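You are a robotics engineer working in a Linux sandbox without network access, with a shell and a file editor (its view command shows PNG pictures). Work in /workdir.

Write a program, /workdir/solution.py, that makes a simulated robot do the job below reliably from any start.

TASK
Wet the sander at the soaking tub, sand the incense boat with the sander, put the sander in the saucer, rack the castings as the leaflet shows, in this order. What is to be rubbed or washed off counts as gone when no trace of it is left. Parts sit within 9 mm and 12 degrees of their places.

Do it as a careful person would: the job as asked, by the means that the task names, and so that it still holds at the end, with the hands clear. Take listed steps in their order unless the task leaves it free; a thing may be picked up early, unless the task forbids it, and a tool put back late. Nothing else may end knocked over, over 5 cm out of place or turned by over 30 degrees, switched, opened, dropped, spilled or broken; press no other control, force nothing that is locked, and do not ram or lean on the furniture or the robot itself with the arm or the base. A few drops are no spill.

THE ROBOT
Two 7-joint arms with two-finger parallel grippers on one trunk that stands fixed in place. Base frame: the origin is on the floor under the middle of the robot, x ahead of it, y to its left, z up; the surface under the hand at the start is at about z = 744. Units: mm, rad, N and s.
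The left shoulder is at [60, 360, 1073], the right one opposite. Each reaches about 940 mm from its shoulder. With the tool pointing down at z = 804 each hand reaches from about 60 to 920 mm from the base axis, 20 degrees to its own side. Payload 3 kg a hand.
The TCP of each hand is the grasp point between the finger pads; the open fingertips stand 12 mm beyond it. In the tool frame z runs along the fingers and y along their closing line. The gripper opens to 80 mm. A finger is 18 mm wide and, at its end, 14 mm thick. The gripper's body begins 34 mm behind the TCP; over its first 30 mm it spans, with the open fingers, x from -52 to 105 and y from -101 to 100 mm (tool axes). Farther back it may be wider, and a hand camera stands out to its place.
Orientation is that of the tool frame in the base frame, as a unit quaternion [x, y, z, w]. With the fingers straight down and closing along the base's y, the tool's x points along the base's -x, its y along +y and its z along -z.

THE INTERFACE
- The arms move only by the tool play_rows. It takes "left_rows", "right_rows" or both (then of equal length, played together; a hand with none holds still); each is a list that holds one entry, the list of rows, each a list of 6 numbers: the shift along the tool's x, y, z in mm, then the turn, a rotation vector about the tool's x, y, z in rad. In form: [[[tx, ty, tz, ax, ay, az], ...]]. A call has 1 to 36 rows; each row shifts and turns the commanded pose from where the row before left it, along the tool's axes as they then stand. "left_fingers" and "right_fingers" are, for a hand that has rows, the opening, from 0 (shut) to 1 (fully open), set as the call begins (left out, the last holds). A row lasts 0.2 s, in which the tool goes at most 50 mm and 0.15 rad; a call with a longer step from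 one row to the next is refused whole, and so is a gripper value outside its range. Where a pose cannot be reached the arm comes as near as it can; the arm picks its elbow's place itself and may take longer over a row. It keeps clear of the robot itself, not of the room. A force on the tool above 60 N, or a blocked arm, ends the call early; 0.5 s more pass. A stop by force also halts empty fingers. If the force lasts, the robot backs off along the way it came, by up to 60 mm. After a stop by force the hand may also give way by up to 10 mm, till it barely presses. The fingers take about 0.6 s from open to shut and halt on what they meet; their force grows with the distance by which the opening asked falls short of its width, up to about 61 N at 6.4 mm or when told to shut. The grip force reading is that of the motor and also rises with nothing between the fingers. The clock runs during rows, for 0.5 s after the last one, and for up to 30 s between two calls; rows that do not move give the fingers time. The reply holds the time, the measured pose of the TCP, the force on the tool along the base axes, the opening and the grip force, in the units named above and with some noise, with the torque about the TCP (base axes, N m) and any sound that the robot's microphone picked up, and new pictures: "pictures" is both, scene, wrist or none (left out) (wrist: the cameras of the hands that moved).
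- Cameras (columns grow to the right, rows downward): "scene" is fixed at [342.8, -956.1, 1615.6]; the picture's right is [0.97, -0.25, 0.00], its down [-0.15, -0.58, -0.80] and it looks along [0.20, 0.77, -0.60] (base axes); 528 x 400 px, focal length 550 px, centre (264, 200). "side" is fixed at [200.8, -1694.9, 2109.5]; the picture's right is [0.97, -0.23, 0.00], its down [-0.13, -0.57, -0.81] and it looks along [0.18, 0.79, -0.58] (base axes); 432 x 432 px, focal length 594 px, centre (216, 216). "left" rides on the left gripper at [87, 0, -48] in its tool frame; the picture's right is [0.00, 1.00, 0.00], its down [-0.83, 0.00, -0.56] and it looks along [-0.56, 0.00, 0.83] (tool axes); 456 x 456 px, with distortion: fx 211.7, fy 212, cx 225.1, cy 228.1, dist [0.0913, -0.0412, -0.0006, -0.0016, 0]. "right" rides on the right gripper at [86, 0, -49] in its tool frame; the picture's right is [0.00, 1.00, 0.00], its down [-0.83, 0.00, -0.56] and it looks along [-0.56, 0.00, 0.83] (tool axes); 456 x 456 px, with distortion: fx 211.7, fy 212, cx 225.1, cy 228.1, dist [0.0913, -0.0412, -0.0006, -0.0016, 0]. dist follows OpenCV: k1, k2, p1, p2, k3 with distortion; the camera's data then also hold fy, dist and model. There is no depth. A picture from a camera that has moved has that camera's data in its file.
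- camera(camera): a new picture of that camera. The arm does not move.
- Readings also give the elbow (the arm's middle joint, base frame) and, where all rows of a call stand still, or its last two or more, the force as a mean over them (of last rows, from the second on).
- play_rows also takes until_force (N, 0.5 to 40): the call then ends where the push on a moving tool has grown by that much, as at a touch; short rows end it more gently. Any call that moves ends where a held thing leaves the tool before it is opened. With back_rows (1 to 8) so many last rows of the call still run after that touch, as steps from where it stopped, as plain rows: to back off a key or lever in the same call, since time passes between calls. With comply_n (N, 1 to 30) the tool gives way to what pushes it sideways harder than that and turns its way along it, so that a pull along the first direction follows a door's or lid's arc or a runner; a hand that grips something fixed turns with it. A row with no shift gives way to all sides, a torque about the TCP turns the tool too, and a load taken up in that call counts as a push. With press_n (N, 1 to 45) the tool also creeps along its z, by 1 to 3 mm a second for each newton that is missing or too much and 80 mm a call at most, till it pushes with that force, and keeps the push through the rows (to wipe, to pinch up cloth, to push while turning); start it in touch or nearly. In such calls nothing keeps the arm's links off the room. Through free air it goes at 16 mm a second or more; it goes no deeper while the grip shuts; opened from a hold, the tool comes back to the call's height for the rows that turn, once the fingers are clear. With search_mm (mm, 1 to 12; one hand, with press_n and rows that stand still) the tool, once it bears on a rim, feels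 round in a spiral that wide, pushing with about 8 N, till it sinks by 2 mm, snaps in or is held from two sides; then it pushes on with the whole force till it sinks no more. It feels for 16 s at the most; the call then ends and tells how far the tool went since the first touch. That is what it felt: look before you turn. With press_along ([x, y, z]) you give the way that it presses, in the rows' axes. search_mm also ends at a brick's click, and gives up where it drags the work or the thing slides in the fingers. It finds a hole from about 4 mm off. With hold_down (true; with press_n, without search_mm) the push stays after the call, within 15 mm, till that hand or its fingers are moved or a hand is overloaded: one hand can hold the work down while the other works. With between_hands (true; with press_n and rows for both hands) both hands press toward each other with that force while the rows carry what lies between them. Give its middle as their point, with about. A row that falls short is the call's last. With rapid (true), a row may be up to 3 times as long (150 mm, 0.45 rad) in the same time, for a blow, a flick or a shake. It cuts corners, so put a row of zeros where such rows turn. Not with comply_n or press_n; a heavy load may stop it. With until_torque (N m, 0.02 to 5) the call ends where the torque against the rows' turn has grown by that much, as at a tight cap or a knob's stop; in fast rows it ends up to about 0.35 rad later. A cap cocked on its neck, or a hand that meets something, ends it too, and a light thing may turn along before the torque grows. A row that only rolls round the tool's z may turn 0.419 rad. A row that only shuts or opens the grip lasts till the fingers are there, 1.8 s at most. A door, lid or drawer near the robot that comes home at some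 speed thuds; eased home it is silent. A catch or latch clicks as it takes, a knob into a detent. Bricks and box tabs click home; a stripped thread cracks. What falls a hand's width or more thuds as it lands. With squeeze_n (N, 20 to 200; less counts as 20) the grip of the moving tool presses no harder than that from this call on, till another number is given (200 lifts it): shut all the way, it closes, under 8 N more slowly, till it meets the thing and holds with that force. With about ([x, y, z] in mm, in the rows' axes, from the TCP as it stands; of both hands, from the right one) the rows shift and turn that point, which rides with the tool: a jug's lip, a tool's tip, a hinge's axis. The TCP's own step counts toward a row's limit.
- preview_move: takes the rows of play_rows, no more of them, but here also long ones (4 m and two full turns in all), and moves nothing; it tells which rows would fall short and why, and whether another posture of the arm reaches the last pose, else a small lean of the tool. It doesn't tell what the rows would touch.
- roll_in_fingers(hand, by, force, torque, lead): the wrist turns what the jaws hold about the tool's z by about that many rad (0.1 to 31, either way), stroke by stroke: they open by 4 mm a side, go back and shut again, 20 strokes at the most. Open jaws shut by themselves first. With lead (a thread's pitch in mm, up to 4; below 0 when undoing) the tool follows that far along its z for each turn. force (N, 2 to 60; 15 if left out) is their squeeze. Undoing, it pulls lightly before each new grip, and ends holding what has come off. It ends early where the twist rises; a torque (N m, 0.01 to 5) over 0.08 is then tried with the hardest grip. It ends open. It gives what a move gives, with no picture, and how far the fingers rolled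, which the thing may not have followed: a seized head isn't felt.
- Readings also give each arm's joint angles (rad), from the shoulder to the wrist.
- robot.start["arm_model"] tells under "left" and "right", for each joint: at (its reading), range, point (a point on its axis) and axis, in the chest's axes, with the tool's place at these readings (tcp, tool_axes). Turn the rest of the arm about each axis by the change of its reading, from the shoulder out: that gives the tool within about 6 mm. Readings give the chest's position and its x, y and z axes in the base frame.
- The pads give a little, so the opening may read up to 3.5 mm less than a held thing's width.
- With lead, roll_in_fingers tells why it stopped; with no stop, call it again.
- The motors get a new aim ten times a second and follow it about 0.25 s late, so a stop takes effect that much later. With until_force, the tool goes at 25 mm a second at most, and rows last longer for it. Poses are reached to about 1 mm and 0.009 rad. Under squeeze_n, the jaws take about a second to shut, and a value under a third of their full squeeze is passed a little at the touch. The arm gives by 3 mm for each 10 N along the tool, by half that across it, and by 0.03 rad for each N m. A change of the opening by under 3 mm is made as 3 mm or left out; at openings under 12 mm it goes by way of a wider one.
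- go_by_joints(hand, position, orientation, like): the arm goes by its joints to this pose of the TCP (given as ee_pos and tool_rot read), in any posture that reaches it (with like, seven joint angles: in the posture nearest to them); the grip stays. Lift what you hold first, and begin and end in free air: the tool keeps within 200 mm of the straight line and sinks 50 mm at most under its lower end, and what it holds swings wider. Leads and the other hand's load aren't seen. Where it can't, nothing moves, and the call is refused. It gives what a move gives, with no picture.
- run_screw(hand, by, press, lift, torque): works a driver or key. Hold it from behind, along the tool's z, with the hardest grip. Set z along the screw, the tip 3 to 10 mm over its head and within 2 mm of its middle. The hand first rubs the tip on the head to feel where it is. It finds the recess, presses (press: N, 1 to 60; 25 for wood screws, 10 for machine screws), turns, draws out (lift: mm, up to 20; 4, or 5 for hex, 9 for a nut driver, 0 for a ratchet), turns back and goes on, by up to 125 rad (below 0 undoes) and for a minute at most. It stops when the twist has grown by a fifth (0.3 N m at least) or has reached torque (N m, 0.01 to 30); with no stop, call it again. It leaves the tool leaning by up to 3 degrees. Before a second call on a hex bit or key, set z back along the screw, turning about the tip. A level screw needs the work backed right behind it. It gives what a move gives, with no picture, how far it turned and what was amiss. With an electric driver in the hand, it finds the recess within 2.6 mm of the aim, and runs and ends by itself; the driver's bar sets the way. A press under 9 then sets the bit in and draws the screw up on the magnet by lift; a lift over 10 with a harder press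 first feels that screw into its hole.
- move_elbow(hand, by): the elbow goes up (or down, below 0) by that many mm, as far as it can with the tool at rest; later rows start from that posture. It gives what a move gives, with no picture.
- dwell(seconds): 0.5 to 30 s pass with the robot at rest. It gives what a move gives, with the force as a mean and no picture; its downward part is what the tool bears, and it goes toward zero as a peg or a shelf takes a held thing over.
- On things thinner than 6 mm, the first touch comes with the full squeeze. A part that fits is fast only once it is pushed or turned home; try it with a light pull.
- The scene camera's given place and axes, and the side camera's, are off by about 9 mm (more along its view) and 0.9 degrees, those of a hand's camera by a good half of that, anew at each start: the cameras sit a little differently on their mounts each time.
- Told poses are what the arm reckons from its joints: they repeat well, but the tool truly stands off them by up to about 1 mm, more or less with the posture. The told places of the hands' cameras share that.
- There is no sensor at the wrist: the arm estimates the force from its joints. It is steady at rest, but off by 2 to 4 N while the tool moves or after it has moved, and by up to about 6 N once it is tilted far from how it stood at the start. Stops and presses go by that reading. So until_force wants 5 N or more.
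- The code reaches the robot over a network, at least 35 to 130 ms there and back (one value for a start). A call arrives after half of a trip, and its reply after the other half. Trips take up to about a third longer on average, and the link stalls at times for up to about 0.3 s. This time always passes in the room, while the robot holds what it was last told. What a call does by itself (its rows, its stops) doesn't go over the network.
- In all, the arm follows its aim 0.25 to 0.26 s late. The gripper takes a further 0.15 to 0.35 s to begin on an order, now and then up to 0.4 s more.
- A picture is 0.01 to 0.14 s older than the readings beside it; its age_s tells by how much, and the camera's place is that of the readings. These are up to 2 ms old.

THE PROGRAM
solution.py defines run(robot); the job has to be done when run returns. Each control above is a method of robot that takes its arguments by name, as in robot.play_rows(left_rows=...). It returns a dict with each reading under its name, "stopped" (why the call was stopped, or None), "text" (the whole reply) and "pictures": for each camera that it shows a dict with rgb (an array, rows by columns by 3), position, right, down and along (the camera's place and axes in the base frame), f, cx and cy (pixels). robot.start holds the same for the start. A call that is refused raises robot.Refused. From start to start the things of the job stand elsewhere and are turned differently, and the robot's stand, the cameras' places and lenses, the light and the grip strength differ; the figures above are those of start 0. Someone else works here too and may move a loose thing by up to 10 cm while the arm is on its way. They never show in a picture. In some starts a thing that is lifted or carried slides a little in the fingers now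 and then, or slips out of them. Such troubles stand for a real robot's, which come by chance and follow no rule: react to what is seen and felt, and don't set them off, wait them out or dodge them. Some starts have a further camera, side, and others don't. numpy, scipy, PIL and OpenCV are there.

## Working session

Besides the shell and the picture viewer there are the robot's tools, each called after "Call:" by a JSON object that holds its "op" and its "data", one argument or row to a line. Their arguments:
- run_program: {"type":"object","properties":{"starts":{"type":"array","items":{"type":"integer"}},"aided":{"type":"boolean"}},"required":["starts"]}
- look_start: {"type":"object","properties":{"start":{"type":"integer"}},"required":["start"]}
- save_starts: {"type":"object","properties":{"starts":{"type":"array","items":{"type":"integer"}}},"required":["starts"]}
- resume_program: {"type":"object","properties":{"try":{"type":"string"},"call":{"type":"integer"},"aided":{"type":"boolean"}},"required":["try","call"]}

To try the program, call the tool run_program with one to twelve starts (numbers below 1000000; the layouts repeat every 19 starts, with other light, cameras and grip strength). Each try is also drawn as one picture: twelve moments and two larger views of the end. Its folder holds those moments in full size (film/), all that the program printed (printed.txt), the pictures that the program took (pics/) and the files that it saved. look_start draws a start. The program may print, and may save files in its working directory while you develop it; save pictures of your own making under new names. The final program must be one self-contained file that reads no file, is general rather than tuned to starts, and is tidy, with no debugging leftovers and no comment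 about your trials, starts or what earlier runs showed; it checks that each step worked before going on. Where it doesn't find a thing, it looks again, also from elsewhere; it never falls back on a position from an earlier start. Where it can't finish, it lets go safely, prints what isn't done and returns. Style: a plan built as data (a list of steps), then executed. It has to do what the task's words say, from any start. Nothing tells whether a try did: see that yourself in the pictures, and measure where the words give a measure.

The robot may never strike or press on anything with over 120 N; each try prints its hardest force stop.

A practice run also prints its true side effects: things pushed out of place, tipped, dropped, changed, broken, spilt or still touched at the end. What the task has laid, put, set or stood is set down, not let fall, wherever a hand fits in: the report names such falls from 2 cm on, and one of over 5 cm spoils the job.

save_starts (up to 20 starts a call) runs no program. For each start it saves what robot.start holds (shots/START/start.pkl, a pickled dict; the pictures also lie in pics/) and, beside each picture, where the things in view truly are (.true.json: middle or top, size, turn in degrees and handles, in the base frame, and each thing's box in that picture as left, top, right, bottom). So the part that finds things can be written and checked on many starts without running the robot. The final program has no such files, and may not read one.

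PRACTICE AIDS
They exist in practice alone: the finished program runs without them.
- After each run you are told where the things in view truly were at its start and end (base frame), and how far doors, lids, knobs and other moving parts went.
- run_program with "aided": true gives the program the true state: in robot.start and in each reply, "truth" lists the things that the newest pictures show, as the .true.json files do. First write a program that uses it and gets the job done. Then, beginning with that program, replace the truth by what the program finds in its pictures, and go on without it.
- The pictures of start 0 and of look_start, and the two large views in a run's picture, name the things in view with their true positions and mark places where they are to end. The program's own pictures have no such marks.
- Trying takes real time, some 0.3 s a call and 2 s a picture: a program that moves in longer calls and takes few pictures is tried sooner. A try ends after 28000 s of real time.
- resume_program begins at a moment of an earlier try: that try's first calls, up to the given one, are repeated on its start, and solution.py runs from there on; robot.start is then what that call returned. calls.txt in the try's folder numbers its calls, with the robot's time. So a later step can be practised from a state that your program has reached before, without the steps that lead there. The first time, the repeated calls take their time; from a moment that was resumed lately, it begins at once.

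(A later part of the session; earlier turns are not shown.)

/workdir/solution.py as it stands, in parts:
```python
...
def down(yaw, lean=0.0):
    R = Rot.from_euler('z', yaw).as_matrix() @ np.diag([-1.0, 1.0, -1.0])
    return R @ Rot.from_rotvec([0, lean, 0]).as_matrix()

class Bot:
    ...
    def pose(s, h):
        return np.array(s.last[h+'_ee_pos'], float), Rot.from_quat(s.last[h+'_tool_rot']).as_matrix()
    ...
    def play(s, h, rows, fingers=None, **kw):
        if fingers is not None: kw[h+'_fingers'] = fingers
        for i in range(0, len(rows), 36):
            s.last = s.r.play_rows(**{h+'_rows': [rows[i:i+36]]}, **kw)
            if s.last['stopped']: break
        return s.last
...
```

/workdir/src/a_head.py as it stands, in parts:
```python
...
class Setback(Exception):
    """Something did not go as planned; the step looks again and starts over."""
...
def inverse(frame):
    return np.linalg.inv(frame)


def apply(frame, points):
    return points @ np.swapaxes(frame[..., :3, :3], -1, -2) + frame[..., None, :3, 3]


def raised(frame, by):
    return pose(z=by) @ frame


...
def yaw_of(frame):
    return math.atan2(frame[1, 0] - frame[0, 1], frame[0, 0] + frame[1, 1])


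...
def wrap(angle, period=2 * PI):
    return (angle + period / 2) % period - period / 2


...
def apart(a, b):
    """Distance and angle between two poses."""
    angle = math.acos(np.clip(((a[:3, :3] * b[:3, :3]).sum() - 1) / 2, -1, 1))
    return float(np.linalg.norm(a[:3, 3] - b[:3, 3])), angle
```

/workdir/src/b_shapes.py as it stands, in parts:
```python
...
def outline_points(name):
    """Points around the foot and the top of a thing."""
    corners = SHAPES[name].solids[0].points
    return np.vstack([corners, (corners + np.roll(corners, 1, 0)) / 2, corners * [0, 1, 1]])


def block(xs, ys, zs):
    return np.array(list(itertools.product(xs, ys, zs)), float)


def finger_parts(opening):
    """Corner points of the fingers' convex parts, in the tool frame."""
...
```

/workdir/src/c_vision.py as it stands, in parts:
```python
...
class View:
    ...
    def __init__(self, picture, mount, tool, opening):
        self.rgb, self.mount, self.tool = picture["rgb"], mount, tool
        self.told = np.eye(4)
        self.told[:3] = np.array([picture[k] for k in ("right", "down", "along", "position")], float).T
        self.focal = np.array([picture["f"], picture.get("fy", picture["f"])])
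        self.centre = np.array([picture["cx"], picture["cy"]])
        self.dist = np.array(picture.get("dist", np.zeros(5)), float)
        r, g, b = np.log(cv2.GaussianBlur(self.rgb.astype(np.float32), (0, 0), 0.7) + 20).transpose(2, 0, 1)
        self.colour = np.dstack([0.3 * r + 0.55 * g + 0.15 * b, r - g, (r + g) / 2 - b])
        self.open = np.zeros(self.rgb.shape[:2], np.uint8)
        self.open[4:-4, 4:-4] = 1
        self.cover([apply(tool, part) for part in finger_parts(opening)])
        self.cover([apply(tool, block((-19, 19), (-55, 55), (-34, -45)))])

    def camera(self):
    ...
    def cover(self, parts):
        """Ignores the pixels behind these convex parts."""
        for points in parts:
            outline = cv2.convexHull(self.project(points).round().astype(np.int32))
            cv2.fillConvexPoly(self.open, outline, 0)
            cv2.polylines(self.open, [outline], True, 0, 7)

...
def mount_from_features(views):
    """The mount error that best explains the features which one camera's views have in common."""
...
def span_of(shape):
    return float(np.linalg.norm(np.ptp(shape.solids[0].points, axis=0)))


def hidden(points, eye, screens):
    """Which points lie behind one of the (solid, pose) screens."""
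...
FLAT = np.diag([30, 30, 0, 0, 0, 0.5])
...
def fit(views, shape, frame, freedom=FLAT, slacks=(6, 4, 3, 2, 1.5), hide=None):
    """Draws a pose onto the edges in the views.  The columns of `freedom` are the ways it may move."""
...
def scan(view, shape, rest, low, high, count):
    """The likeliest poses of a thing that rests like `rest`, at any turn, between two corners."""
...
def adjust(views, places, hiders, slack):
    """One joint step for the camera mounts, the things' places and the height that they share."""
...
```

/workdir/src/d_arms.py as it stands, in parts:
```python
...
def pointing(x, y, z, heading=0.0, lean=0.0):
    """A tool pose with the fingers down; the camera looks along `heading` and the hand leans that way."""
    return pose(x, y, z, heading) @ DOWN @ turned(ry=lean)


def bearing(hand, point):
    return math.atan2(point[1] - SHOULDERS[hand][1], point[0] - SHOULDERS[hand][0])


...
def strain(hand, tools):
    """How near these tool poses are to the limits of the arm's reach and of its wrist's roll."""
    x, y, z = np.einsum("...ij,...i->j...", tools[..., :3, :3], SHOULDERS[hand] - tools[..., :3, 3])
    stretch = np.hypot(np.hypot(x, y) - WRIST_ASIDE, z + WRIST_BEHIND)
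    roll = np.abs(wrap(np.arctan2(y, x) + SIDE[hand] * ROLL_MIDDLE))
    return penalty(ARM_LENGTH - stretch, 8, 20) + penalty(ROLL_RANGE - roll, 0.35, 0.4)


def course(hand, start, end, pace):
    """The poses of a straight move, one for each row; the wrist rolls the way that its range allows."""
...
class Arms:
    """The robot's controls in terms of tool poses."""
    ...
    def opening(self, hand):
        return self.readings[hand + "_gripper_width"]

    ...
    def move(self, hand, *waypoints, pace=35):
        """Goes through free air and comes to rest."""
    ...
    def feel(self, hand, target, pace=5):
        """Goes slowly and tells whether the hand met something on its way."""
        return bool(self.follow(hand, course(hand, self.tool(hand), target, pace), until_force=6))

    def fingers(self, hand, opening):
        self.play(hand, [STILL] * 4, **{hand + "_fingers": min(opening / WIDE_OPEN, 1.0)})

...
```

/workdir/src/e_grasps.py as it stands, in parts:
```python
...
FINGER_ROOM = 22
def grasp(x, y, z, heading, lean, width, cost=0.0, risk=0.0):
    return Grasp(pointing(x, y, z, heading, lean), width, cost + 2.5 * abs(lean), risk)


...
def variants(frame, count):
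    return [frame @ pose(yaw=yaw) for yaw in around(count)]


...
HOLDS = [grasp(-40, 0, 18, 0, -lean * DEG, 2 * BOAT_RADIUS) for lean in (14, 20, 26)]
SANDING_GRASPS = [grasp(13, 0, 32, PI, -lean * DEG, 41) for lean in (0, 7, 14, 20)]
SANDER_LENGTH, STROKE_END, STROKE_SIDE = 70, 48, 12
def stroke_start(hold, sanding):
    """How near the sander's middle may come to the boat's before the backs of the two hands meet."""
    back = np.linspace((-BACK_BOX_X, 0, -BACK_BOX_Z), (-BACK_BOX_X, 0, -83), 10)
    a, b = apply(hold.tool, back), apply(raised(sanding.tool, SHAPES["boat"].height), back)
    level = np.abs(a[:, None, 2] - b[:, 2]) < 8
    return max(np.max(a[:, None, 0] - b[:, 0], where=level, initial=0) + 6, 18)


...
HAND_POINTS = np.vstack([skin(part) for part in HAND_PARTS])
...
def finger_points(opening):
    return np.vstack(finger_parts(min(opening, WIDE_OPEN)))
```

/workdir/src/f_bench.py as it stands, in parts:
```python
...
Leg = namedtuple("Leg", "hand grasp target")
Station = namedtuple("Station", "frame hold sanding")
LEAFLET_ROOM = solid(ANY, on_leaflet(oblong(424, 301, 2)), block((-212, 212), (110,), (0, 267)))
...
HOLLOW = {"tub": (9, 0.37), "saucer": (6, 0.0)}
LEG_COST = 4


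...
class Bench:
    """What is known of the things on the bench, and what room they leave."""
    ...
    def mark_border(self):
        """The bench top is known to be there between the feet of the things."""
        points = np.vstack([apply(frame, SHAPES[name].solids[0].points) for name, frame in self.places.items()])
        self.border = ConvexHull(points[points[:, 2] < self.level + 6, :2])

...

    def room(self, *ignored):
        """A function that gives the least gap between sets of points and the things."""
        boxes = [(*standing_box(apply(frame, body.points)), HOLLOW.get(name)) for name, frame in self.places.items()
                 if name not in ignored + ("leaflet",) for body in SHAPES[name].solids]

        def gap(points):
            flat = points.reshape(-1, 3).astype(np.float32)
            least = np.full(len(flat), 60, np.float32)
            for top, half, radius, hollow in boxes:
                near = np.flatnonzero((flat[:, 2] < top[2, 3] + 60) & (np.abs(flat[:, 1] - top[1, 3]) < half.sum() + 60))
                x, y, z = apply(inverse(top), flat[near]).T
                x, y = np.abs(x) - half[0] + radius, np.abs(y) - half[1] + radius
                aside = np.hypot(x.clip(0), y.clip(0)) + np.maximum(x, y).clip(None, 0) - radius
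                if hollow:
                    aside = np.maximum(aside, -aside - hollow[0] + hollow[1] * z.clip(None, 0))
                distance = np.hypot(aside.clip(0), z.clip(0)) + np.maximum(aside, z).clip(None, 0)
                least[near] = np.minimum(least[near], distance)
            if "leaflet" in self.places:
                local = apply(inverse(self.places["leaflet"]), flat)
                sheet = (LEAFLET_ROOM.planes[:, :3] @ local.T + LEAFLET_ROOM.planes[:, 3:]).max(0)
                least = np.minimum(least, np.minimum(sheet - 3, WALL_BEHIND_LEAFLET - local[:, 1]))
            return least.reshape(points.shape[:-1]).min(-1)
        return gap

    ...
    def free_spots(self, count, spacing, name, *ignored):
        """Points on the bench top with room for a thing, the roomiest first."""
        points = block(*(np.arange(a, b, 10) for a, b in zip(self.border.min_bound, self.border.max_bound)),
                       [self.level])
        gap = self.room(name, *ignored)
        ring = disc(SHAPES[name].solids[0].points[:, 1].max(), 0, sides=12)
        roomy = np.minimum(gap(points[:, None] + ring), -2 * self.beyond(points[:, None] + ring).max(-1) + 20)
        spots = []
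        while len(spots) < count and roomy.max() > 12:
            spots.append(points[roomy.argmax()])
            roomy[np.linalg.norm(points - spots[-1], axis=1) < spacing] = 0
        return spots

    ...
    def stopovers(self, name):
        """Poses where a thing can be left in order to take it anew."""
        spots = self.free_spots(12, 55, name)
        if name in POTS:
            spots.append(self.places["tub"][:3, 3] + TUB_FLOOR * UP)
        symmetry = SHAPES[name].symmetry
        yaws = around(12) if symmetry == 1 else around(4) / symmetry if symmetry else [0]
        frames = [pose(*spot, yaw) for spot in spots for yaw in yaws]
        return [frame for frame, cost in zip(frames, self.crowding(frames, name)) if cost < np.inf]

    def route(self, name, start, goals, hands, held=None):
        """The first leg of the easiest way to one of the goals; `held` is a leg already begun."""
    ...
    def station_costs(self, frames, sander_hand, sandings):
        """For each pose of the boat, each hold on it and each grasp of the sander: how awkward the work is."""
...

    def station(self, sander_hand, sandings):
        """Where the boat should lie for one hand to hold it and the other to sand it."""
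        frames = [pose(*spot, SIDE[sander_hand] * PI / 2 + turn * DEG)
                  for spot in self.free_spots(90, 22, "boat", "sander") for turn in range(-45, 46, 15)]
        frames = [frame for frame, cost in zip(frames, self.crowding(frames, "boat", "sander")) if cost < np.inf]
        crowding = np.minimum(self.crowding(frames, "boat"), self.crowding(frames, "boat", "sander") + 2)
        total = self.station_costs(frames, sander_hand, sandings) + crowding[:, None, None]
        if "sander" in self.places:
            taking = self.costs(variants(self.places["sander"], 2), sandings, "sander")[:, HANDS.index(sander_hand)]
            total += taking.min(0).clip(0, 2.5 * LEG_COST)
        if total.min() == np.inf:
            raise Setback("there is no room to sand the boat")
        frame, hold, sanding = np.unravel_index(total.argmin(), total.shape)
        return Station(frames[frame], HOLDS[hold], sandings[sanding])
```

```bash
cd /workdir && python3 - <<'E'
s=open('src/e_grasps.py').read()
s=s.replace("for lean in (0, 7, 14, 20)]","for lean in (0, 7, 14)]")
open('src/e_grasps.py','w').write(s)
s=open('src/f_bench.py').read()
a=s.index('    def station(self')
s=s[:a]+'''    def dips(self):
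        """The poses of the sander with its face under the water."""
        return variants(raised(self.places["tub"], WATER - 10), 24)

    def station(self, hands, sandings):
        """Where the boat should lie for one of these hands to sand it while the other holds it."""
        spots, options = self.free_spots(90, 22, "boat", "sander"), []
        for hand in hands:
            frames = [pose(*spot, SIDE[hand] * PI / 2 + turn * DEG) for spot in spots for turn in range(-45, 46, 15)]
            frames = [frame for frame, cost in zip(frames, self.crowding(frames, "boat", "sander")) if cost < np.inf]
            fetching = self.costs(self.dips(), sandings, "sander").min(0)[HANDS.index(hand)]
            if "sander" in self.places:
                taking = self.costs(variants(self.places["sander"], 2), sandings, "sander").min(0)
                fetching += taking[HANDS.index(hand)].clip(0, 2.5 * LEG_COST)
            if frames and fetching.min() < np.inf:
                crowding = np.minimum(self.crowding(frames, "boat"), self.crowding(frames, "boat", "sander") + 2)
                total = self.station_costs(frames, hand, sandings) + crowding[:, None, None] + fetching
                frame, hold, sanding = np.unravel_index(total.argmin(), total.shape)
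                options.append((total.min(), Station(hand, frames[frame], HOLDS[hold], sandings[sanding])))
        cost, station = min(options, key=lambda option: option[0], default=(np.inf, None))
        if cost == np.inf:
            raise Setback("there is no room to sand the boat")
        return station


'''
s=s.replace('"frame hold sanding"','"hand frame hold sanding"')
s=s.replace('''        spots = []
        while len(spots)''','''        roomy[np.linalg.norm(points - self.places["tub"][:3, 3], axis=1) < TUB_RADIUS] = 0
        spots = []
        while len(spots)''')
s=s.replace('''            spots.append(self.places["tub"][:3, 3] + TUB_FLOOR * UP)
''','''            spots += list(apply(self.places["tub"], block((-30, 0, 30), (-30, 0, 30), [TUB_FLOOR])))
''')
s=s.replace('''    def room(self''','''    def under(self, point):
        """The thing that bears whatever stands at a point, if any, and the height at which it does."""
        for name, floor in FLOORS.items():
            if name in self.places:
                x, y, _ = apply(inverse(self.places[name]), point[None])[0]
                outline = cv2.convexHull(SHAPES[name].solids[0].points[:, :2].astype(np.float32))
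                if cv2.pointPolygonTest(outline, (x, y), False) > 0:
                    pocketed = name == "drainer" and math.dist((x, y), POCKET) < 5
                    return name, self.level + (POCKET_FLOOR if pocketed else floor)
        return None, self.level

    def room(self''',1)
s=s.replace('LEG_COST = 4\n','FLOORS = {"tub": TUB_FLOOR, "saucer": SAUCER_FLOOR, "drainer": DECK}\nLEG_COST = 4\n')
open('src/f_bench.py','w').write(s)
E
cat > src/g_sight.py <<'E'
# ---------------------------------------------------------------- finding things

SURE = 0.5
WORK_AREA = (np.array([280.0, -700.0]), np.array([1150.0, 600.0]))
CARRIED = ("sander", "boat") + POTS


def drift(name, a, b):
    """How far the outline of a thing moves between two poses, turns that leave it the same aside."""
    symmetry = SHAPES[name].symmetry
    turn = wrap(yaw_of(a) - yaw_of(b), 2 * PI / symmetry) if symmetry else 0.0
    return math.dist(a[:3, 3], b[:3, 3]) + abs(turn) * span_of(SHAPES[name]) / 3


class Sight:
    """Keeps the places on the bench true to the pictures."""

    def __init__(self, bench):
        self.bench = bench
        self.views = {}

    def hider(self, name):
        """A function that tells which points of a thing are out of sight behind the others."""
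        others = {other: frame for other, frame in self.bench.places.items() if other not in (name, "saucer")}
        tub = others.pop("tub", None)
        screens = [(body, frame) for other, frame in others.items() for body in SHAPES[other].solids]

        def hide(points, eye):
            out = hidden(points, eye, screens)
            if tub is None:
                return out
            local = apply(inverse(tub), points)
            inside = np.hypot(local[:, 0], local[:, 1]) < TUB_RADIUS - 25
            ray = apply(inverse(tub), eye[None]) - local
            at_rim = local + ray * ((SHAPES["tub"].height - local[:, 2:]) / ray[:, 2:]).clip(0)
            sunk = (local[:, 2] < WATER + 2) | (np.hypot(at_rim[:, 0], at_rim[:, 1]) > TUB_RADIUS - 10)
            return out | np.where(inside, sunk, hidden(points, eye, [(SHAPES["tub"].solids[0], tub)]))
        return hide

    def rested(self, name, frame):
        """The pose with the thing standing on whatever is under it."""
        level = self.bench.under(frame[:3, 3])[1] if name in CARRIED else self.bench.level
        return pose(*frame[:2, 3], level, yaw_of(frame))

    def search(self, name, views, area=WORK_AREA, freedom=FLAT):
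        """The pose in an area that best explains the views, and how well it does."""
        shape, hide = SHAPES[name], self.hider(name)
        taken = [frame[:2, 3] for other, frame in self.bench.places.items() if other != name and other in CARRIED]
        levels = {self.bench.level, self.bench.level + (DECK if name in CARRIED else 0)}
        guesses = []
        for view, level in itertools.product(views, levels):
            for guess in scan(view, shape, pose(z=level), *area, 3):
                guess = self.rested(name, guess)
                if abs(guess[2, 3] - level) < 6 and all(drift(name, guess, other) > 6 for other in guesses):
                    guesses.append(guess)
        if name in CARRIED:
            guesses = [guess for guess in guesses if all(math.dist(guess[:2, 3], xy) > 30 for xy in taken)]
        if not guesses:
            return None, 0.0
        slack = 3 + span_of(shape) / 40
        found = sorted((fit(views, shape, guess, freedom, (slack, slack / 2), hide) for guess in guesses),
                       key=lambda result: -result[1])
        finalists = [frame for frame, _ in found[:2]] + [found[0][0] @ pose(yaw=PI)]
        return max((fit(views, shape, frame, freedom, hide=hide) for frame in finalists), key=lambda result: result[1])

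    def note(self, name, frame, views):
        """Takes a new pose for a thing; what stood on it is taken to have moved along."""
        if name in FLOORS and name in self.bench.places:
            shift = frame @ inverse(self.bench.places[name])
            for other in CARRIED:
                if other in self.bench.places and self.bench.under(self.bench.places[other][:3, 3])[0] == name:
                    self.bench.places[other] = shift @ self.bench.places[other]
        self.bench.places[name], self.views[name] = frame, views[-4:]

    def confirm(self, name, views):
        """Looks for a thing in fresh views, first where it should be and then around there."""
        shape, hide, known = SHAPES[name], self.hider(name), self.bench.places.get(name)
        if known is None:
            frame, score = self.search(name, views)
        else:
            frame, score = fit(views, shape, known, hide=hide)
            if score < SURE + 0.1 or drift(name, frame, known) > 4:
                rival = self.search(name, views, (known[:2, 3] - 150, known[:2, 3] + 150))
                frame, score = rival if rival[1] > score + 0.05 else (frame, score)
        if score < SURE:
            return False
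        if known is not None and drift(name, frame, known) < 2.5 and name not in CARRIED:
            views = self.views[name] + views
            frame = fit(views, shape, frame, slacks=(2, 1.5), hide=hide)[0]
        self.note(name, self.rested(name, frame), views)
        return True

    def take_stock(self, views):
        """Finds whatever shows in the views, and then refines the cameras and the bench's height."""
        places = self.bench.places
        if not places:
            frame, score = self.search("tub", views, freedom=np.diag([30, 30, 10, 0, 0, 0]))
            if score < SURE - 0.1:
                return
            self.bench.level, places["tub"] = frame[2, 3], frame
        for name in ("leaflet", "drainer", "saucer", "sander", "boat"):
            if name not in places:
                frame, score = self.search(name, views)
                if score > SURE - 0.1:
                    places[name] = frame
        area = (places["tub"][:2, 3] - 120, places["tub"][:2, 3] + 120)
        while missing := [name for name in POTS if name not in places]:
            name, frame, score = max(((name, *self.search(name, views, area)) for name in missing), key=lambda r: r[2])
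            if score < SURE:
                break
            places[name] = frame
        for slack in (4, 3, 2, 1.5):
            self.bench.level += adjust(views, places, {name: self.hider(name) for name in places}, slack)
        self.views = {name: sorted(views, key=lambda view: -math.dist(view.tool[:3, 3], frame[:3, 3]))[-4:]
                      for name, frame in places.items()}

    def in_hand(self, name, held, view):
        """The grasp as the hand's camera shows it; the held thing is then masked in the view."""
        frame = view.tool @ inverse(held.tool)
        x, y, z = view.tool[:3, :3].T
        swing = np.r_[np.cross(y, frame[:3, 3] - view.tool[:3, 3]), y]
        freedom = np.c_[np.r_[8 * x, 0, 0, 0], np.r_[0.3 * y, 0, 0, 0], np.r_[8 * z, 0, 0, 0], 0.1 * swing]
        frame, score = fit([view], SHAPES[name], frame, freedom, (8, 6, 4, 3, 2, 1.5), self.hider(name))
        view.cover([apply(frame, SHAPES[name].solids[0].points)])
        return held._replace(tool=inverse(frame) @ view.tool) if score > SURE - 0.1 else held


E
cat > src/h_job.py <<'E'
# ---------------------------------------------------------------- handling

Load = namedtuple("Load", "name grasp")
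PARKED = {hand: pointing(330, 430 * SIDE[hand], 1120) for hand in HANDS}
ABOVE_ALL = 105


class Handler:
    """Looking, taking, carrying and setting down."""

    def __init__(self, robot):
        self.arms, self.bench = Arms(robot), Bench()
        self.sight = Sight(self.bench)
        self.loads = {}

    def holder_of(self, name):
        return next((hand for hand, load in self.loads.items() if load.name == name), None)

    def travel(self, hand, target, alone=True):
        """Goes to a pose in free air, over the things but no higher than needed."""
        if alone:
            self.park(OTHER[hand])
        start, gap = self.arms.tool(hand), self.bench.room()
        points = np.vstack([HAND_POINTS, finger_points(WIDE_OPEN)])
        if hand in self.loads:
            name, held = self.loads[hand]
            points = np.vstack([points, apply(inverse(held.tool), outline_points(name))])
        for level in min(start[2, 3], target[2, 3]) + np.arange(0, 260, 10):
            ends = [raised(end, max(level - end[2, 3], 0)) for end in (start, target)]
            swept = apply(np.array(ends[:1] + course(hand, *ends, 8)), points)
            if gap(swept).min() > 17 and swept[..., 2].min() > self.bench.level + 20:
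                break
        self.arms.move(hand, *ends, target)

    def park(self, hand):
        if apart(self.arms.tool(hand), PARKED[hand])[0] > 30:
            self.rise(hand, ABOVE_ALL + 40)
            self.travel(hand, PARKED[hand], alone=False)

    def rise(self, hand, height):
        tool = self.arms.tool(hand)
        if tool[2, 3] < self.bench.level + height - 3:
            self.arms.move(hand, raised(tool, self.bench.level + height - tool[2, 3]))

    def look(self, hand):
        view = self.arms.view(hand)
        if hand in self.loads:
            name, held = self.loads[hand]
            if self.arms.opening(hand) < held.width - 5:
                raise Setback(f"the {name} slipped out of the fingers")
            self.loads[hand] = Load(name, self.sight.in_hand(name, held, view))
        return view

    def look_at(self, hand, point, height, turn=0.0, lean=0.0):
        """A view of a point on the bench from above it, or from as near as the arm reaches."""
        toward = bearing(hand, point)
        tool = pointing(*point[:2], self.bench.level + height, toward + turn, lean)
        gap = self.bench.room()
        for _ in range(50):
            if strain(hand, tool) < 2 and gap(apply(tool, HAND_POINTS)) > 25:
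                break
            tool = pose(-10 * math.cos(toward), -10 * math.sin(toward), 2) @ tool
        self.travel(hand, tool)
        return self.look(hand)

    def nearest_hand(self, point):
        return min(HANDS, key=lambda hand: math.dist(point[:2], SHOULDERS[hand][:2]) + 200 * (hand in self.loads)
                   + 0.3 * math.dist(point[:2], self.arms.tool(hand)[:2, 3]))

    def observe(self, name, hand=None):
        """Makes sure where a thing is: from where the hand stands if it shows there, else from elsewhere."""
        if hand and self.sight.confirm(name, [self.look(hand)]):
            return
        views = []
        known = [self.bench.places[name][:2, 3]] * 3 if name in self.bench.places else []
        for point, turn in zip(known + [(600, 250), (600, 0), (600, -200), (600, -400)], itertools.cycle((0, 1, -1))):
            views.append(self.look_at(self.nearest_hand(point), point, 160 + 20 * len(views), turn))
            if self.sight.confirm(name, views):
                return
        self.bench.places.pop(name, None)
        if not self.sight.confirm(name, views):
            raise Setback(f"the {name} is nowhere to be seen")

    def take(self, hand, name, chosen):
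        """Grips a thing after a last look at it; tells whether it still lay fit for that grasp."""
        planned = self.bench.places[name]
        height = max(55, self.bench.level + ABOVE_ALL + 5 - (planned @ chosen.tool)[2, 3])
        self.travel(hand, raised(planned @ chosen.tool, height))
        self.observe(name, hand)
        frame = self.bench.places[name]
        distance, angle = apart(frame, planned)
        if distance > 12 or angle > 0.3 or self.bench.costs([frame], [chosen], name)[0, HANDS.index(hand), 0] == np.inf:
            return False
        self.travel(hand, raised(frame @ chosen.tool, height))
        self.arms.fingers(hand, chosen.width + FINGER_ROOM)
        if self.arms.feel(hand, frame @ chosen.tool):
            raise Setback(f"the {hand} hand met something on its way down to the {name}")
        self.arms.fingers(hand, 0)
        if abs(self.arms.opening(hand) - chosen.width + 1) > 3.5:
            raise Setback(f"the {hand} hand did not close on the {name} as it should")
        self.loads[hand] = Load(name, chosen._replace(tool=inverse(frame) @ self.arms.tool(hand)))
        del self.bench.places[name]
        return True

    def let_go(self, hand):
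        """Opens the fingers a little, draws the hand up and opens them fully."""
        if hand in self.loads:
            name, held = self.loads.pop(hand)
            self.sight.note(name, self.sight.rested(name, self.arms.tool(hand) @ inverse(held.tool)), [])
        self.arms.fingers(hand, self.arms.opening(hand) + FINGER_ROOM)
        self.rise(hand, ABOVE_ALL + 35)
        self.arms.fingers(hand, WIDE_OPEN)

    def lower(self, hand, frame):
        """Lowers the load to a pose until it touches; gives how far above that pose it did."""
        tool = frame @ self.loads[hand].grasp.tool
        if not (self.arms.feel(hand, raised(tool, 8)) or self.arms.feel(hand, raised(tool, -10), pace=1.5)):
            raise Setback(f"nothing bears the {self.loads[hand].name} where it was to be set")
        return self.arms.tool(hand)[2, 3] - tool[2, 3]

    def set_down(self, hand, target):
        """Sets the load down after a last look at its place; tells whether the place was still there."""
        name = self.loads[hand].name
        base = self.bench.under(target[:3, 3])[0]
        height = self.bench.level + ABOVE_ALL - target[2, 3] if base in ("drainer", "saucer") else 30
        self.travel(hand, raised(target, height) @ self.loads[hand].grasp.tool)
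        if base in ("drainer", "saucer"):
            seat = inverse(self.bench.places[base]) @ target
            self.observe(base, hand)
            if drift(name, self.bench.places[base] @ seat, target) > 5:
                return False
            target = self.bench.places[base] @ seat
        else:
            self.look(hand)
        self.travel(hand, raised(target, height) @ self.loads[hand].grasp.tool)
        if self.lower(hand, target) > 12:
            raise Setback(f"the {name} met something on its way down")
        self.let_go(hand)
        self.observe(name, hand)
        return True

    def carry(self, name, goals, within):
        """Brings a thing to one of the poses that `goals` gives, by way of the bench if need be."""
        for _ in range(7):
            hand = self.holder_of(name)
            hands = [each for each in HANDS if each == hand or each not in self.loads]
            if hand:
                held = self.loads[hand].grasp
                start = self.arms.tool(hand) @ inverse(held.tool)
                self.set_down(hand, self.bench.route(name, start, goals(), hands, Leg(hand, held, None)).target)
            elif name not in self.bench.places:
                self.observe(name)
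            elif any(drift(name, self.bench.places[name], goal) < within for goal in goals()):
                return
            else:
                leg = self.bench.route(name, self.bench.places[name], goals(), hands)
                if self.take(leg.hand, name, leg.grasp):
                    self.set_down(leg.hand, leg.target)
        raise Setback(f"the {name} did not get to its place")

    def recover(self):
        """Gets both hands into free air after a setback and finds what they may have lost."""
        for hand in sorted(HANDS, key=lambda hand: -self.arms.tool(hand)[2, 3]):
            self.arms.play(hand, [STILL] * 3)
            load = self.loads.get(hand)
            if load and self.arms.opening(hand) > load.grasp.width - 5:
                self.rise(hand, ABOVE_ALL + load.grasp.tool[2, 3])
            else:
                self.let_go(hand)


# ---------------------------------------------------------------- the job

class Job(Handler):
    """The steps of the job.  Each may be called again after a setback."""

    def __init__(self, robot):
        super().__init__(robot)
        self.station = None
        self.rough = [0.0, PI]

    def survey(self):
        """Calibrates both hand cameras and finds every thing."""
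        views = []
        for hand, y in (("right", -200), ("left", 70)):
            toward = bearing(hand, (600, y))
            own = [self.look_at(hand, (x, y + aside * SIDE[hand]), height, turn * DEG - toward / 2, lean * DEG)
                   for x, aside, height, turn, lean in ((560, 90, 345, 0, 15), (570, 0, 240, -65, 0),
                                                        (600, 0, 220, 0, 25), (510, 0, 200, 0, -15),
                                                        (570, 0, 240, 65, 0))]
            self.arms.mounts[hand][:] = mount_from_features(own)
            views += [view.remasked() for view in own]
        self.bench.places.clear()
        self.sight.take_stock(views)
        for hand, name, height, turn in (("left", "tub", 180, 0), ("left", "boat", 140, 0), ("right", "boat", 140, 0),
                                         ("right", "drainer", 150, -1), ("right", "saucer", 140, 0)):
            if name in self.bench.places:
                views.append(self.look_at(hand, self.bench.places[name][:2, 3], height, turn))
        self.sight.take_stock(views)
        for name in SHAPES:
            if name not in self.bench.places:
                self.observe(name)
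        self.bench.mark_border()

    def boat_goals(self):
        return [self.station.frame @ pose(yaw=end) for end in self.rough]

    def lay_out(self):
        """Lays the boat where there is room for two hands, unless the sander still lies there."""
        self.station = self.bench.station(HANDS, SANDING_GRASPS)
        if self.bench.crowding([self.station.frame], "boat")[0] < np.inf:
            self.carry("boat", self.boat_goals, 6)

    def fetch_sander(self):
        hand, sanding = self.station.hand, self.station.sanding

        def costs(frames):
            return self.bench.costs(frames, [sanding], "sander")[:, HANDS.index(hand), 0]

        for _ in range(4):
            if self.holder_of("sander"):
                return
            ways = costs(variants(self.bench.places["sander"], 2))
            if ways.min() < np.inf:
                self.take(hand, "sander", sanding._replace(tool=pose(yaw=PI * ways.argmin()) @ sanding.tool))
            else:
                stops = self.bench.stopovers("sander")
                total = costs(stops) + self.bench.crowding(stops, "sander")
                goals = [goal for stop, cost in zip(stops, total) if cost < total.min() + 1 for goal in variants(stop, 2)]
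                self.carry("sander", lambda: goals, 6)
        raise Setback("the sander could not be taken")

    def wet(self):
        """Holds the sander's face under the water for a moment."""
        self.fetch_sander()
        hand = self.station.hand
        for _ in range(3):
            dips, held = self.bench.dips(), self.loads[hand].grasp
            dip = dips[self.bench.costs(dips, [held])[:, HANDS.index(hand), 0].argmin()]
            self.travel(hand, raised(dip, ABOVE_ALL) @ held.tool)
            self.observe("tub", hand)
            if drift("tub", dip, self.bench.dips()[0]) < 4:
                break
        self.travel(hand, raised(dip, ABOVE_ALL) @ self.loads[hand].grasp.tool)
        if self.arms.feel(hand, dip @ self.loads[hand].grasp.tool):
            raise Setback("the sander met something on its way into the water")
        self.arms.play(hand, [STILL] * 12)
        self.arms.move(hand, raised(self.arms.tool(hand), 40))
        self.arms.play(hand, [STILL] * 5)

    def sand_half(self, end):
        """With the boat held at one end, rubs the sander along both rims of the other half."""
        hand, hold = self.station.hand, self.station.hold
        if not self.take(OTHER[hand], "boat", hold._replace(tool=pose(yaw=end) @ hold.tool)):
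            return
        frame = self.sight.rested("boat", self.arms.tool(OTHER[hand]) @ inverse(hold.tool))
        self.bench.places["boat"] = frame @ pose(yaw=end)
        del self.loads[OTHER[hand]]

        def over(x, y, z=0):
            return frame @ pose(x, y, SHAPES["boat"].height + z) @ self.station.sanding.tool

        self.travel(hand, over(STROKE_END + 50, 0, ABOVE_ALL), alone=False)
        self.arms.move(hand, over(STROKE_END, 0, ABOVE_ALL - 20))
        near = stroke_start(hold, self.station.sanding)
        for side in (STROKE_SIDE, -STROKE_SIDE):
            self.arms.feel(hand, over(STROKE_END, side, 8))
            self.arms.feel(hand, over(STROKE_END, side, -8), pace=1.5)
            tool = self.arms.tool(hand)
            inward = np.r_[tool[:3, :3].T @ frame[:3, 0] * (near - STROKE_END) / 2, 0, 0, 0]
            stroke = [(way * inward).tolist() for way in (1, 1, 0, -1, -1, 0)]
            if stopped := self.arms.play(hand, stroke * 6, press_n=8, press_along=(-tool[2, :3]).tolist()):
                raise Setback(f"the sanding was cut short: {stopped}")
            self.arms.move(hand, over(STROKE_END, side, 12))
        self.arms.move(hand, over(STROKE_END, 0, 20), over(STROKE_END, 0, ABOVE_ALL - 20),
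                       over(STROKE_END + 50, 0, ABOVE_ALL))
        self.park(hand)
        self.let_go(OTHER[hand])
        self.observe("boat", OTHER[hand])
        self.rough.remove(end)

    def sand(self):
        while self.rough:
            self.carry("boat", self.boat_goals, 6)
            self.sand_half(min(self.rough, key=lambda end: drift("boat", self.bench.places["boat"],
                                                                 self.station.frame @ pose(yaw=end))))
            if self.rough:
                self.wet()

    def put(self, name, base, seat, ways):
        """Puts a thing in its seat on another, turned any of so many ways."""
        self.carry(name, lambda: variants(self.bench.places[base] @ seat, ways), 6)

    def withdraw(self):
        for hand in HANDS:
            self.park(hand)


Step = namedtuple("Step", "words action arguments", defaults=[()])

PLAN = [
    Step("look over the bench", Job.survey),
    Step("lay the boat ready", Job.lay_out),
    Step("wet the sander at the soaking tub", Job.wet),
    Step("sand the incense boat", Job.sand),
    Step("put the sander in the saucer", Job.put, ("sander", "saucer", pose(z=SAUCER_FLOOR), 2)),
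    Step("rack the incense boat", Job.put, ("boat", "drainer", pose(*POCKET, POCKET_FLOOR), 1)),
    Step("rack a taper pot", Job.put, ("taper pot", "drainer", pose(*PEGS[0][:2], DECK), 16)),
    Step("rack the other taper pot", Job.put, ("second taper pot", "drainer", pose(*PEGS[1][:2], DECK), 16)),
    Step("rack the cube pot", Job.put, ("cube pot", "drainer", pose(*PEGS[2][:2], DECK), 4)),
    Step("rack the six-sided pot", Job.put, ("six-sided pot", "drainer", pose(*PEGS[3][:2], DECK), 6)),
    Step("draw the hands back", Job.withdraw),
]


def run(robot):
    job = Job(robot)
    for number, step in enumerate(PLAN):
        for attempt in range(3):
            try:
                if attempt:
                    job.recover()
                step.action(job, *step.arguments)
                break
            except (Setback, robot.Refused) as trouble:
                print(f"{step.words}: {trouble}")
        else:
            print("Not done:", "; ".join(step.words for step in PLAN[number:]))
            return
    print("The job is done.")
E
python3 - <<'E'
s=open('/workdir/src/c_vision.py').read()
s=s.replace('''        self.rgb, self.mount, self.tool = picture["rgb"], mount, tool
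''','''        self.rgb, self.mount, self.tool, self.opening = picture["rgb"], mount, tool, opening
''')
s=s.replace('''        self.open[4:-4, 4:-4] = 1
        self.cover([apply(tool, part) for part in finger_parts(opening)])
        self.cover([apply(tool, block((-19, 19), (-55, 55), (-34, -45)))])
''','''        self.remasked()

    def remasked(self):
        """Masks the hand itself, as the camera on its present mount sees it."""
        self.open[4:-4, 4:-4] = 1
        palm = block((-19, 19), (-55, 55), (-34, -45))
        self.cover([apply(self.tool, part) for part in finger_parts(self.opening) + [palm]])
        return self
''')
open('/workdir/src/c_vision.py','w').write(s)
E
cat > dev/debug.py <<'E'


# ======== development only
import pickle, time, traceback
_NAMES={'soaking tub':'tub','incense boat':'boat','peg drainer':'drainer','drainer leaflet':'leaflet'}
_S={'t':0,'truth':[],'n':0,'pic':0}
def _fm(f): return f"({f[0,3]:.1f},{f[1,3]:.1f},{f[2,3]:.1f},{yaw_of(f)/DEG:.0f})"
def _log(*a): print(f"[{_S['n']} t{_S['t']:.0f}]",*a)
def _err(name,f):
    c=[t for t in _S['truth'] if 'centre' in t and _NAMES.get(t['name'],t['name'])==name.replace('second ','')]
    if not c or f is None: return ''
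    mid=apply(f,np.array([[0,0,SHAPES[name].height/2]]))[0]
    t=min(c,key=lambda t:math.dist(t['centre'],mid)); sy=SHAPES[name].symmetry
    return f"err {np.round(mid-t['centre'],1).tolist()} {wrap(yaw_of(f)-t['yaw']*DEG,2*PI/sy)/DEG if sy else 0:.1f} tilt {t['tilt']}"
class _Rec:
    def __init__(s,r): s.r=r; s.start=r.start; s.Refused=r.Refused; s.log=[]
    def __getattr__(s,k):
        def f(**kw):
            _S['n']+=1
            out=getattr(s.r,k)(**kw); s.log.append((k,kw,out))
            _S['t']=out.get('t',_S['t'])
            if k=='camera': _S['truth']=out.get('truth',[])
            if out.get('stopped') and 'until_force' not in kw: _log('STOP',out['stopped'][:200])
            elif out.get('stopped'): _log('  touch',out['stopped'][:60])
            return out
        return f
def _wrap(cls,name,after=None,before=None):
    old=getattr(cls,name)
    def new(self,*a,**k):
        if before: before(self,*a,**k)
        out=old(self,*a,**k)
        if after: after(self,out,*a,**k)
        return out
    setattr(cls,name,new)
def _conf(s,out,name,views):
    f=s.bench.places.get(name)
    _log('  confirm',name,out,f is not None and _fm(f),f is not None and round(fit(views,SHAPES[name],f,slacks=(),hide=s.hider(name))[1],2),_err(name,f))
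    _S.setdefault('seen',[]).append((_S['n'],name,views[-1],dict(s.bench.places)))
_wrap(Sight,'confirm',_conf)
_wrap(Sight,'search',lambda s,out,name,*a,**k:_S.get('stock') and _log('    search',name,out[0] is not None and _fm(out[0]),round(out[1],2)))
def _stock(s,out,views):
    _log('stock level',round(s.bench.level,1),*[f"{n[:5]}{_fm(f)}{fit(views,SHAPES[n],f,slacks=(),hide=s.hider(n))[1]:.2f}" for n,f in s.bench.places.items()]); _S['stock']=len(views)>10
    _log('mounts',np.round(views[0].mount,1),np.round(views[5].mount,1))
_wrap(Sight,'take_stock',_stock)
def _inh(s,out,name,held,view):
    d=inverse(held.tool)@out.tool
    _log('  in hand',name,'kept' if out is held else '',np.round(d[:3,3],1).tolist(),round(math.asin(d[0,2])/DEG,1),_err(name,view.tool@inverse(out.tool)))
    _S.setdefault('seen',[]).append((_S['n'],name,view,{name:view.tool@inverse(out.tool)}))
_wrap(Sight,'in_hand',_inh)
_wrap(Handler,'take',lambda s,out,h,n,g:_log('  took',out,s.arms.opening(h)),lambda s,h,n,g:_log('take',h,n,f"w{g.width} z{g.tool[2,3]-SHAPES[n].height:.0f} l{math.asin(g.tool[2,0])/DEG:.0f}"))
_wrap(Handler,'set_down',None,lambda s,h,t:_log('set down',h,_fm(t)))
_wrap(Handler,'lower',lambda s,out,h,f:_log('  lowered',round(out,1),s.arms.readings[h+'_force']))
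_wrap(Bench,'station',lambda s,out,*a:_log('station',out.hand,_fm(out.frame),[round(math.asin(g.tool[2,0])/DEG) for g in out[2:]]))
_run=run
def run(robot):
    rec=_Rec(robot)
    try: _run(rec)
    except Exception: traceback.print_exc(file=__import__('sys').stdout)
    _log('end cpu',round(time.process_time()))
    if not hasattr(robot,'replay'): pickle.dump((robot.start,rec.log),open('log.pkl','wb'))
E
cat > dev/build.sh <<'E'
#!/bin/bash
cd /workdir; cat src/*.py > solution.py
[ "$1" = final ] || cat dev/debug.py >> solution.py
python3 -m pyflakes solution.py 2>/dev/null | head; python3 -c "import solution"; wc -l solution.py
E
chmod +x dev/build.sh; dev/build.sh
```

```text
1356 solution.py
```

Call:
{"op": "run_program", "data": {
  "starts": [10],
  "aided": true
}}

```text
start 10: the program ran to its end; ended at 639 s after 262 calls; force stops 0; side effects: drain six is still touched; picture: runs/010_start10/film.png
truly, at the start (base frame, mm): sander middle [473.0, -95.0, 750.0], turned 178.0 degrees; soaking tub middle [526.0, 217.0, 772.0], turned 105.0 degrees; incense boat middle [584.0, -40.0, 740.0], turned 57.0 degrees; saucer top [521.0, -339.0, 734.0], turned 99.0 degrees; peg drainer middle [680.0, -251.0, 766.0], turned -71.0 degrees; taper pot middle [598.0, 183.0, 768.0], turned 105.0 degrees; taper pot middle [559.0, 290.0, 768.0], turned 105.0 degrees; cube pot middle [453.0, 251.0, 756.0], turned 105.0 degrees; six-sided pot middle [492.0, 145.0, 761.0], turned 105.0 degrees; saucer middle [521.0, -339.0, 738.0], turned -81.0 degrees; liner flask middle [707.0, -517.0, 784.0], turned -77.0 degrees; drainer leaflet middle [854.0, 50.0, 863.0], turned -74.0 degrees; soap pump middle [804.0, -536.0, 792.0], turned -77.0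 degrees; soap holder middle [618.0, -599.0, 742.0], turned -77.0 degrees; dispenser sleeve middle [726.0, -600.0, 773.0], turned -77.0 degrees; pump stand middle [814.0, -533.0, 769.0], turned -77.0 degrees
truly, at the end (base frame, mm): sander middle [523.0, -337.0, 754.0], turned -80.0 degrees; soaking tub middle [526.0, 217.0, 772.0], turned 105.0 degrees; incense boat middle [626.0, -221.0, 753.0], turned -71.0 degrees; saucer top [521.0, -339.0, 734.0], turned 99.0 degrees; peg drainer middle [680.0, -251.0, 766.0], turned -71.0 degrees; taper pot middle [753.0, -318.0, 782.0], turned -79.0 degrees; taper pot middle [696.0, -153.0, 782.0], turned 94.0 degrees; cube pot middle [725.0, -235.0, 770.0], turned 19.0 degrees; six-sided pot middle [490.0, 146.0, 761.0], turned 105.0 degrees; drainer leaflet middle [854.0, 50.0, 863.0], turned -74.0 degrees
.8,-318.1,746.8,177)
[188 t494]   in hand second taper pot  [-2.3, -0.2, 0.3] 1.5 err [-0.4, 0.5, -0.3] 0.0 tilt 179
[188 t494]   confirm drainer True (680.5,-250.6,730.8,-71) 0.82 err [0.5, 0.4, 0.8] 0.1 tilt 0
[191 t502]   touch stopped in row 7 (right hand): the force on the tool changed
[191 t502]   lowered 2.8 [1.2, -0.1, 2.3]
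[195 t506]   confirm second taper pot True (752.9,-318.0,746.8,176) 0.83 err [-0.1, 0.0, -1.2] 0.0 tilt 180
[195 t506] take left cube pot w48 z3 l0
[199 t518]     search cube pot (451.3,250.4,734.8,16) 0.78
[199 t518]   confirm cube pot True (452.0,250.5,734.8,-165) 0.77 err [-1.0, -0.5, 0.8] 0.3 tilt 180
[203 t526]   took True 47.6
[203 t526] set down left (522.7,219.2,734.8,68)
[205 t532]   in hand cube pot  [0.9, 0.7, -1.2] 2.4 err [-0.6, -0.0, -0.5] 0.5 tilt 180
[208 t538]   touch stopped in row 9 (left hand): the force on the tool changed 
[208 t538]   lowered -0.8 [0.2, 0.3, -0.2]
[212 t542]   confirm cube pot True (522.7,219.6,734.8,68) 0.8 err [-0.3, 0.6, 0.8] 1.2 tilt 180
[212 t542] take right cube pot w48 z-3 l0
[217 t558]   confirm cube pot True (521.9,218.5,734.8,68) 0.9 err [-1.1, -0.5, 0.8] 0.7 tilt 180
[221 t567]   took True 47.8
[221 t567] set down right (724.9,-235.2,746.8,109)
[223 t572]   in hand cube pot  [0.6, -0.1, -1.2] 2.7 err [-0.6, -0.2, -1.1] 0.1 tilt 180
[223 t572]   confirm drainer True (680.2,-250.6,730.8,-71) 0.76 err [0.2, 0.4, 0.8] 0.2 tilt 0
[226 t580]   touch stopped in row 8 (right hand): the force on the tool changed
[226 t580]   lowered 1.6 [-0.4, 0.3, 1.0]
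[230 t585]   confirm cube pot True (724.4,-233.7,746.8,109) 0.87 err [-0.6, 1.3, -1.2] -0.1 tilt 180
[230 t585] take right six-sided pot w50 z-3 l0
[232 t591]     search six-sided pot (490.4,144.3,734.8,-133) 0.9
[232 t591]   confirm six-sided pot True (490.3,144.3,734.8,48) 0.9 err [-1.7, -0.7, 0.8] 2.6 tilt 180
rack the six-sided pot: the right hand did not close on the six-sided pot as it should
[243 t609] take right six-sided pot w50 z-3 l0
[245 t611]   confirm six-sided pot True (489.8,144.4,734.8,46) 0.85 err [-1.2, -0.6, 0.8] 1.0 tilt 180
rack the six-sided pot: the right hand did not close on the six-sided pot as it should
[256 t629] take right six-sided pot w50 z-3 l0
[258 t631]   confirm six-sided pot True (489.4,145.0,734.8,46) 0.85 err [-0.6, -1.0, 0.8] 1.1 tilt 180
rack the six-sided pot: the right hand did not close on the six-sided pot as it should
Not done: rack the six-sided pot; draw the hands back
[262 t639] end cpu 54
```

```bash
cd /workdir; wc -l src/*; grep -v "touch stopped" runs/010_start10/printed.txt | head -75 | cut -c1-420
```

```text
   81 src/a_head.py
  117 src/b_shapes.py
  291 src/c_vision.py
   96 src/d_arms.py
   72 src/e_grasps.py
  182 src/f_bench.py
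  127 src/g_sight.py
  330 src/h_job.py
 1296 total
[22 t44] stock level 730.7 tub(525.0,217.4,730.7,0)0.81 leafl(852.4,50.8,730.7,-74)0.90 drain(680.5,-250.7,730.7,-71)0.82 sauce(520.9,-337.7,730.7,99)0.73 sande(473.3,-95.3,730.7,178)0.82 boat(583.1,-39.6,730.7,57)0.85 six-s(491.3,144.6,734.7,46)0.79 cube (452.2,251.4,734.7,-164)0.79 taper(559.0,290.4,734.7,1)0.80 secon(597.6,183.4,734.7,4)0.80
[22 t44] mounts [ 2.1 -1.5 -6.1  3.8  0.6 -2.5] [ 1.  -2.7  8.6 -1.3 -5.1 -5.7]
[34 t102] stock level 730.8 tub(524.9,217.4,730.8,-0)0.77 leafl(852.5,50.7,730.8,-74)0.87 drain(680.5,-250.8,730.8,-71)0.81 sauce(520.9,-338.2,730.8,99)0.74 sande(473.3,-95.3,730.8,178)0.80 boat(582.9,-39.6,730.8,57)0.85 six-s(491.3,144.6,734.8,46)0.78 cube (452.5,251.1,734.8,-164)0.80 taper(558.9,290.1,734.8,1)0.79 secon(597.5,183.4,734.8,4)0.77
[34 t102] mounts [ 2.  -1.3 -6.2  4.2  0.8 -2.7] [ 1.  -2.9  8.5 -1.8 -5.4 -5.4]
[34 t102] station left (576.9,-69.7,730.8,60) [-26, -7]
[34 t102] take right boat w56 z1 l0
[36 t112]   confirm boat True (583.2,-40.3,730.8,57) 0.93 err [-0.8, -0.3, 0.8] -0.0 tilt 0
[40 t122]   took True 54.5
[40 t122] set down right (576.9,-69.7,730.8,60)
[42 t123]   in hand boat  [-0.0, -0.7, -0.6] 0.1 err [-0.5, -0.9, -0.9] 0.4 tilt 0
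[45 t129]   lowered -0.4 [-0.9, 0.3, 1.3]
[49 t134]   confirm boat True (576.4,-69.3,730.8,60) 0.94 err [-0.6, -0.3, 0.8] -0.0 tilt 0
[49 t134] take left sander w41 z-8 l-7
[53 t147]   confirm sander True (473.4,-95.4,730.8,178) 0.67 err [0.4, -0.4, 0.8] 0.4 tilt 0
[57 t156]   took True 40.0
[59 t164]   in hand sander  [1.0, 0.5, -0.6] -0.7 err [1.1, -0.0, 0.2] -0.4 tilt 0
[59 t164]   confirm tub True (521.4,216.8,730.8,1) 0.77 err [-4.6, -0.2, 0.3] 0.0 tilt 0
[64 t177] take right boat w56 z-2 l-26
[68 t188]   confirm boat True (576.5,-69.5,730.8,60) 0.9 err [-0.5, -0.5, 0.8] -0.1 tilt 0
[72 t198]   took True 54.8
[88 t246]   confirm boat True (576.9,-69.5,730.8,60) 0.94 err [-0.1, -0.5, 0.8] -0.4 tilt 0
[92 t257]   in hand sander  [7.2, 0.5, -2.5] -0.7 err [4.3, -2.6, -6.3] -0.3 tilt 12
[92 t257]   confirm tub True (522.7,219.2,730.8,-3) 0.77 err [-3.3, 2.2, 0.3] 0.0 tilt 0
[97 t269] take right boat w6.5 z3 l0
[101 t280]   confirm boat True (576.5,-68.6,730.8,60) 0.95 err [-0.5, 0.4, 0.8] -0.2 tilt 0
[105 t290]   took True 7.0
[105 t290] set down right (576.9,-69.7,730.8,-120)
[107 t297]   in hand boat  [-1.9, -0.3, -1.3] 0.1 err [-1.2, 0.4, -0.5] -3.4 tilt 0
[110 t303]   lowered -1.4 [-0.9, -0.5, 1.9]
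[114 t308]     search boat (578.4,-69.7,730.8,-117) 0.94
[114 t308]   confirm boat True (578.4,-69.7,730.8,-117) 0.94 err [0.4, 0.3, 0.8] 0.3 tilt 0
[114 t308] take right boat w56 z-2 l-26
[116 t313]   confirm boat True (577.3,-70.3,730.8,-117) 0.9 err [-0.7, -0.3, 0.8] 0.2 tilt 0
[120 t322]   took True 54.8
[136 t371]   confirm boat True (576.5,-69.8,730.8,-117) 0.93 err [-0.5, -0.8, 0.8] -0.3 tilt 0
[136 t371] set down left (520.9,-338.2,734.3,-81)
[141 t387]   in hand sander  [-4.3, -0.1, 3.7] -0.5 err [0.2, -0.9, -1.6] 0.2 tilt 4
[141 t387]   confirm saucer True (520.8,-338.2,730.8,99) 0.86 err [-0.2, 0.8, 0.8] 0.1 tilt 0
[144 t396]   lowered 1.4 [0.5, 1.3, 0.0]
[148 t400]   confirm sander True (523.0,-337.1,734.3,-80) 0.71 err [0.0, -0.1, 0.3] -0.3 tilt 0
[148 t400] take right boat w56 z1 l0
[152 t414]   confirm boat True (576.6,-69.7,730.8,-117) 0.94 err [-0.4, -0.7, 0.8] -0.3 tilt 0
[156 t424]   took True 54.5
[156 t424] set down right (625.9,-221.6,742.8,-71)
[158 t426]   in hand boat  [0.2, 0.2, -0.7] 0.7 err [-0.4, 0.0, -0.5] 0.3 tilt 0
[158 t426]   confirm drainer True (680.4,-250.6,730.8,-71) 0.81 err [0.4, 0.4, 0.8] 0.1 tilt 0
[161 t435]   lowered 1.0 [1.2, 0.8, -0.8]
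[165 t439]   confirm boat True (626.1,-221.2,742.8,-71) 0.9 err [0.1, -0.2, -0.2] 0.2 tilt 0
[165 t439] take right taper pot w50 z-14 l-20
[167 t446]   confirm taper pot True (559.2,289.8,734.8,7) 0.87 err [-0.8, -0.2, -0.2] 0.0 tilt 179
[171 t455]   took True 49.6
[171 t455] set down right (695.9,-152.1,746.8,-3)
[173 t460]   in hand taper pot  [0.9, -0.1, -0.3] -0.8 err [0.4, 0.6, -0.2] 0.0 tilt 179
[173 t460]   confirm drainer True (680.5,-250.4,730.8,-71) 0.85 err [0.5, 0.6, 0.8] 0.2 tilt 0
[176 t468]   lowered 1.8 [-0.2, -0.4, 1.7]
[180 t472]   confirm taper pot True (696.0,-151.7,746.8,6) 0.77 err [0.0, 1.3, -1.2] 0.0 tilt 180
[180 t472] take right second taper pot w50 z-9 l0
[182 t478]     search second taper pot (597.8,182.8,734.8,1) 0.77
[182 t478]   confirm second taper pot True (597.8,182.7,734.8,1) 0.77 err [-0.2, -0.3, -0.2] 0.0 tilt 179
[186 t486]   took True 49.0
[186 t486] set down right (753.8,-318.1,746.8,177)
[188 t494]   in hand second taper pot  [-2.3, -0.2, 0.3] 1.5 err [-0.4, 0.5, -0.3] 0.0 tilt 179
[188 t494]   confirm drainer True (680.5,-250.6,730.8,-71) 0.82 err [0.5, 0.4, 0.8] 0.1 tilt 0
[191 t502]   lowered 2.8 [1.2, -0.1, 2.3]
[195 t506]   confirm second taper pot True (752.9,-318.0,746.8,176) 0.83 err [-0.1, 0.0, -1.2] 0.0 tilt 180
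[195 t506] take left cube pot w48 z3 l0
[199 t518]     search cube pot (451.3,250.4,734.8,16) 0.78
[199 t518]   confirm cube pot True (452.0,250.5,734.8,-165) 0.77 err [-1.0, -0.5, 0.8] 0.3 tilt 180
[203 t526]   took True 47.6
[203 t526] set down left (522.7,219.2,734.8,68)
[205 t532]   in hand cube pot  [0.9, 0.7, -1.2] 2.4 err [-0.6, -0.0, -0.5] 0.5 tilt 180
[208 t538]   lowered -0.8 [0.2, 0.3, -0.2]
[212 t542]   confirm cube pot True (522.7,219.6,734.8,68) 0.8 err [-0.3, 0.6, 0.8] 1.2 tilt 180
[212 t542] take right cube pot w48 z-3 l0
[217 t558]   confirm cube pot True (521.9,218.5,734.8,68) 0.9 err [-1.1, -0.5, 0.8] 0.7 tilt 180
```

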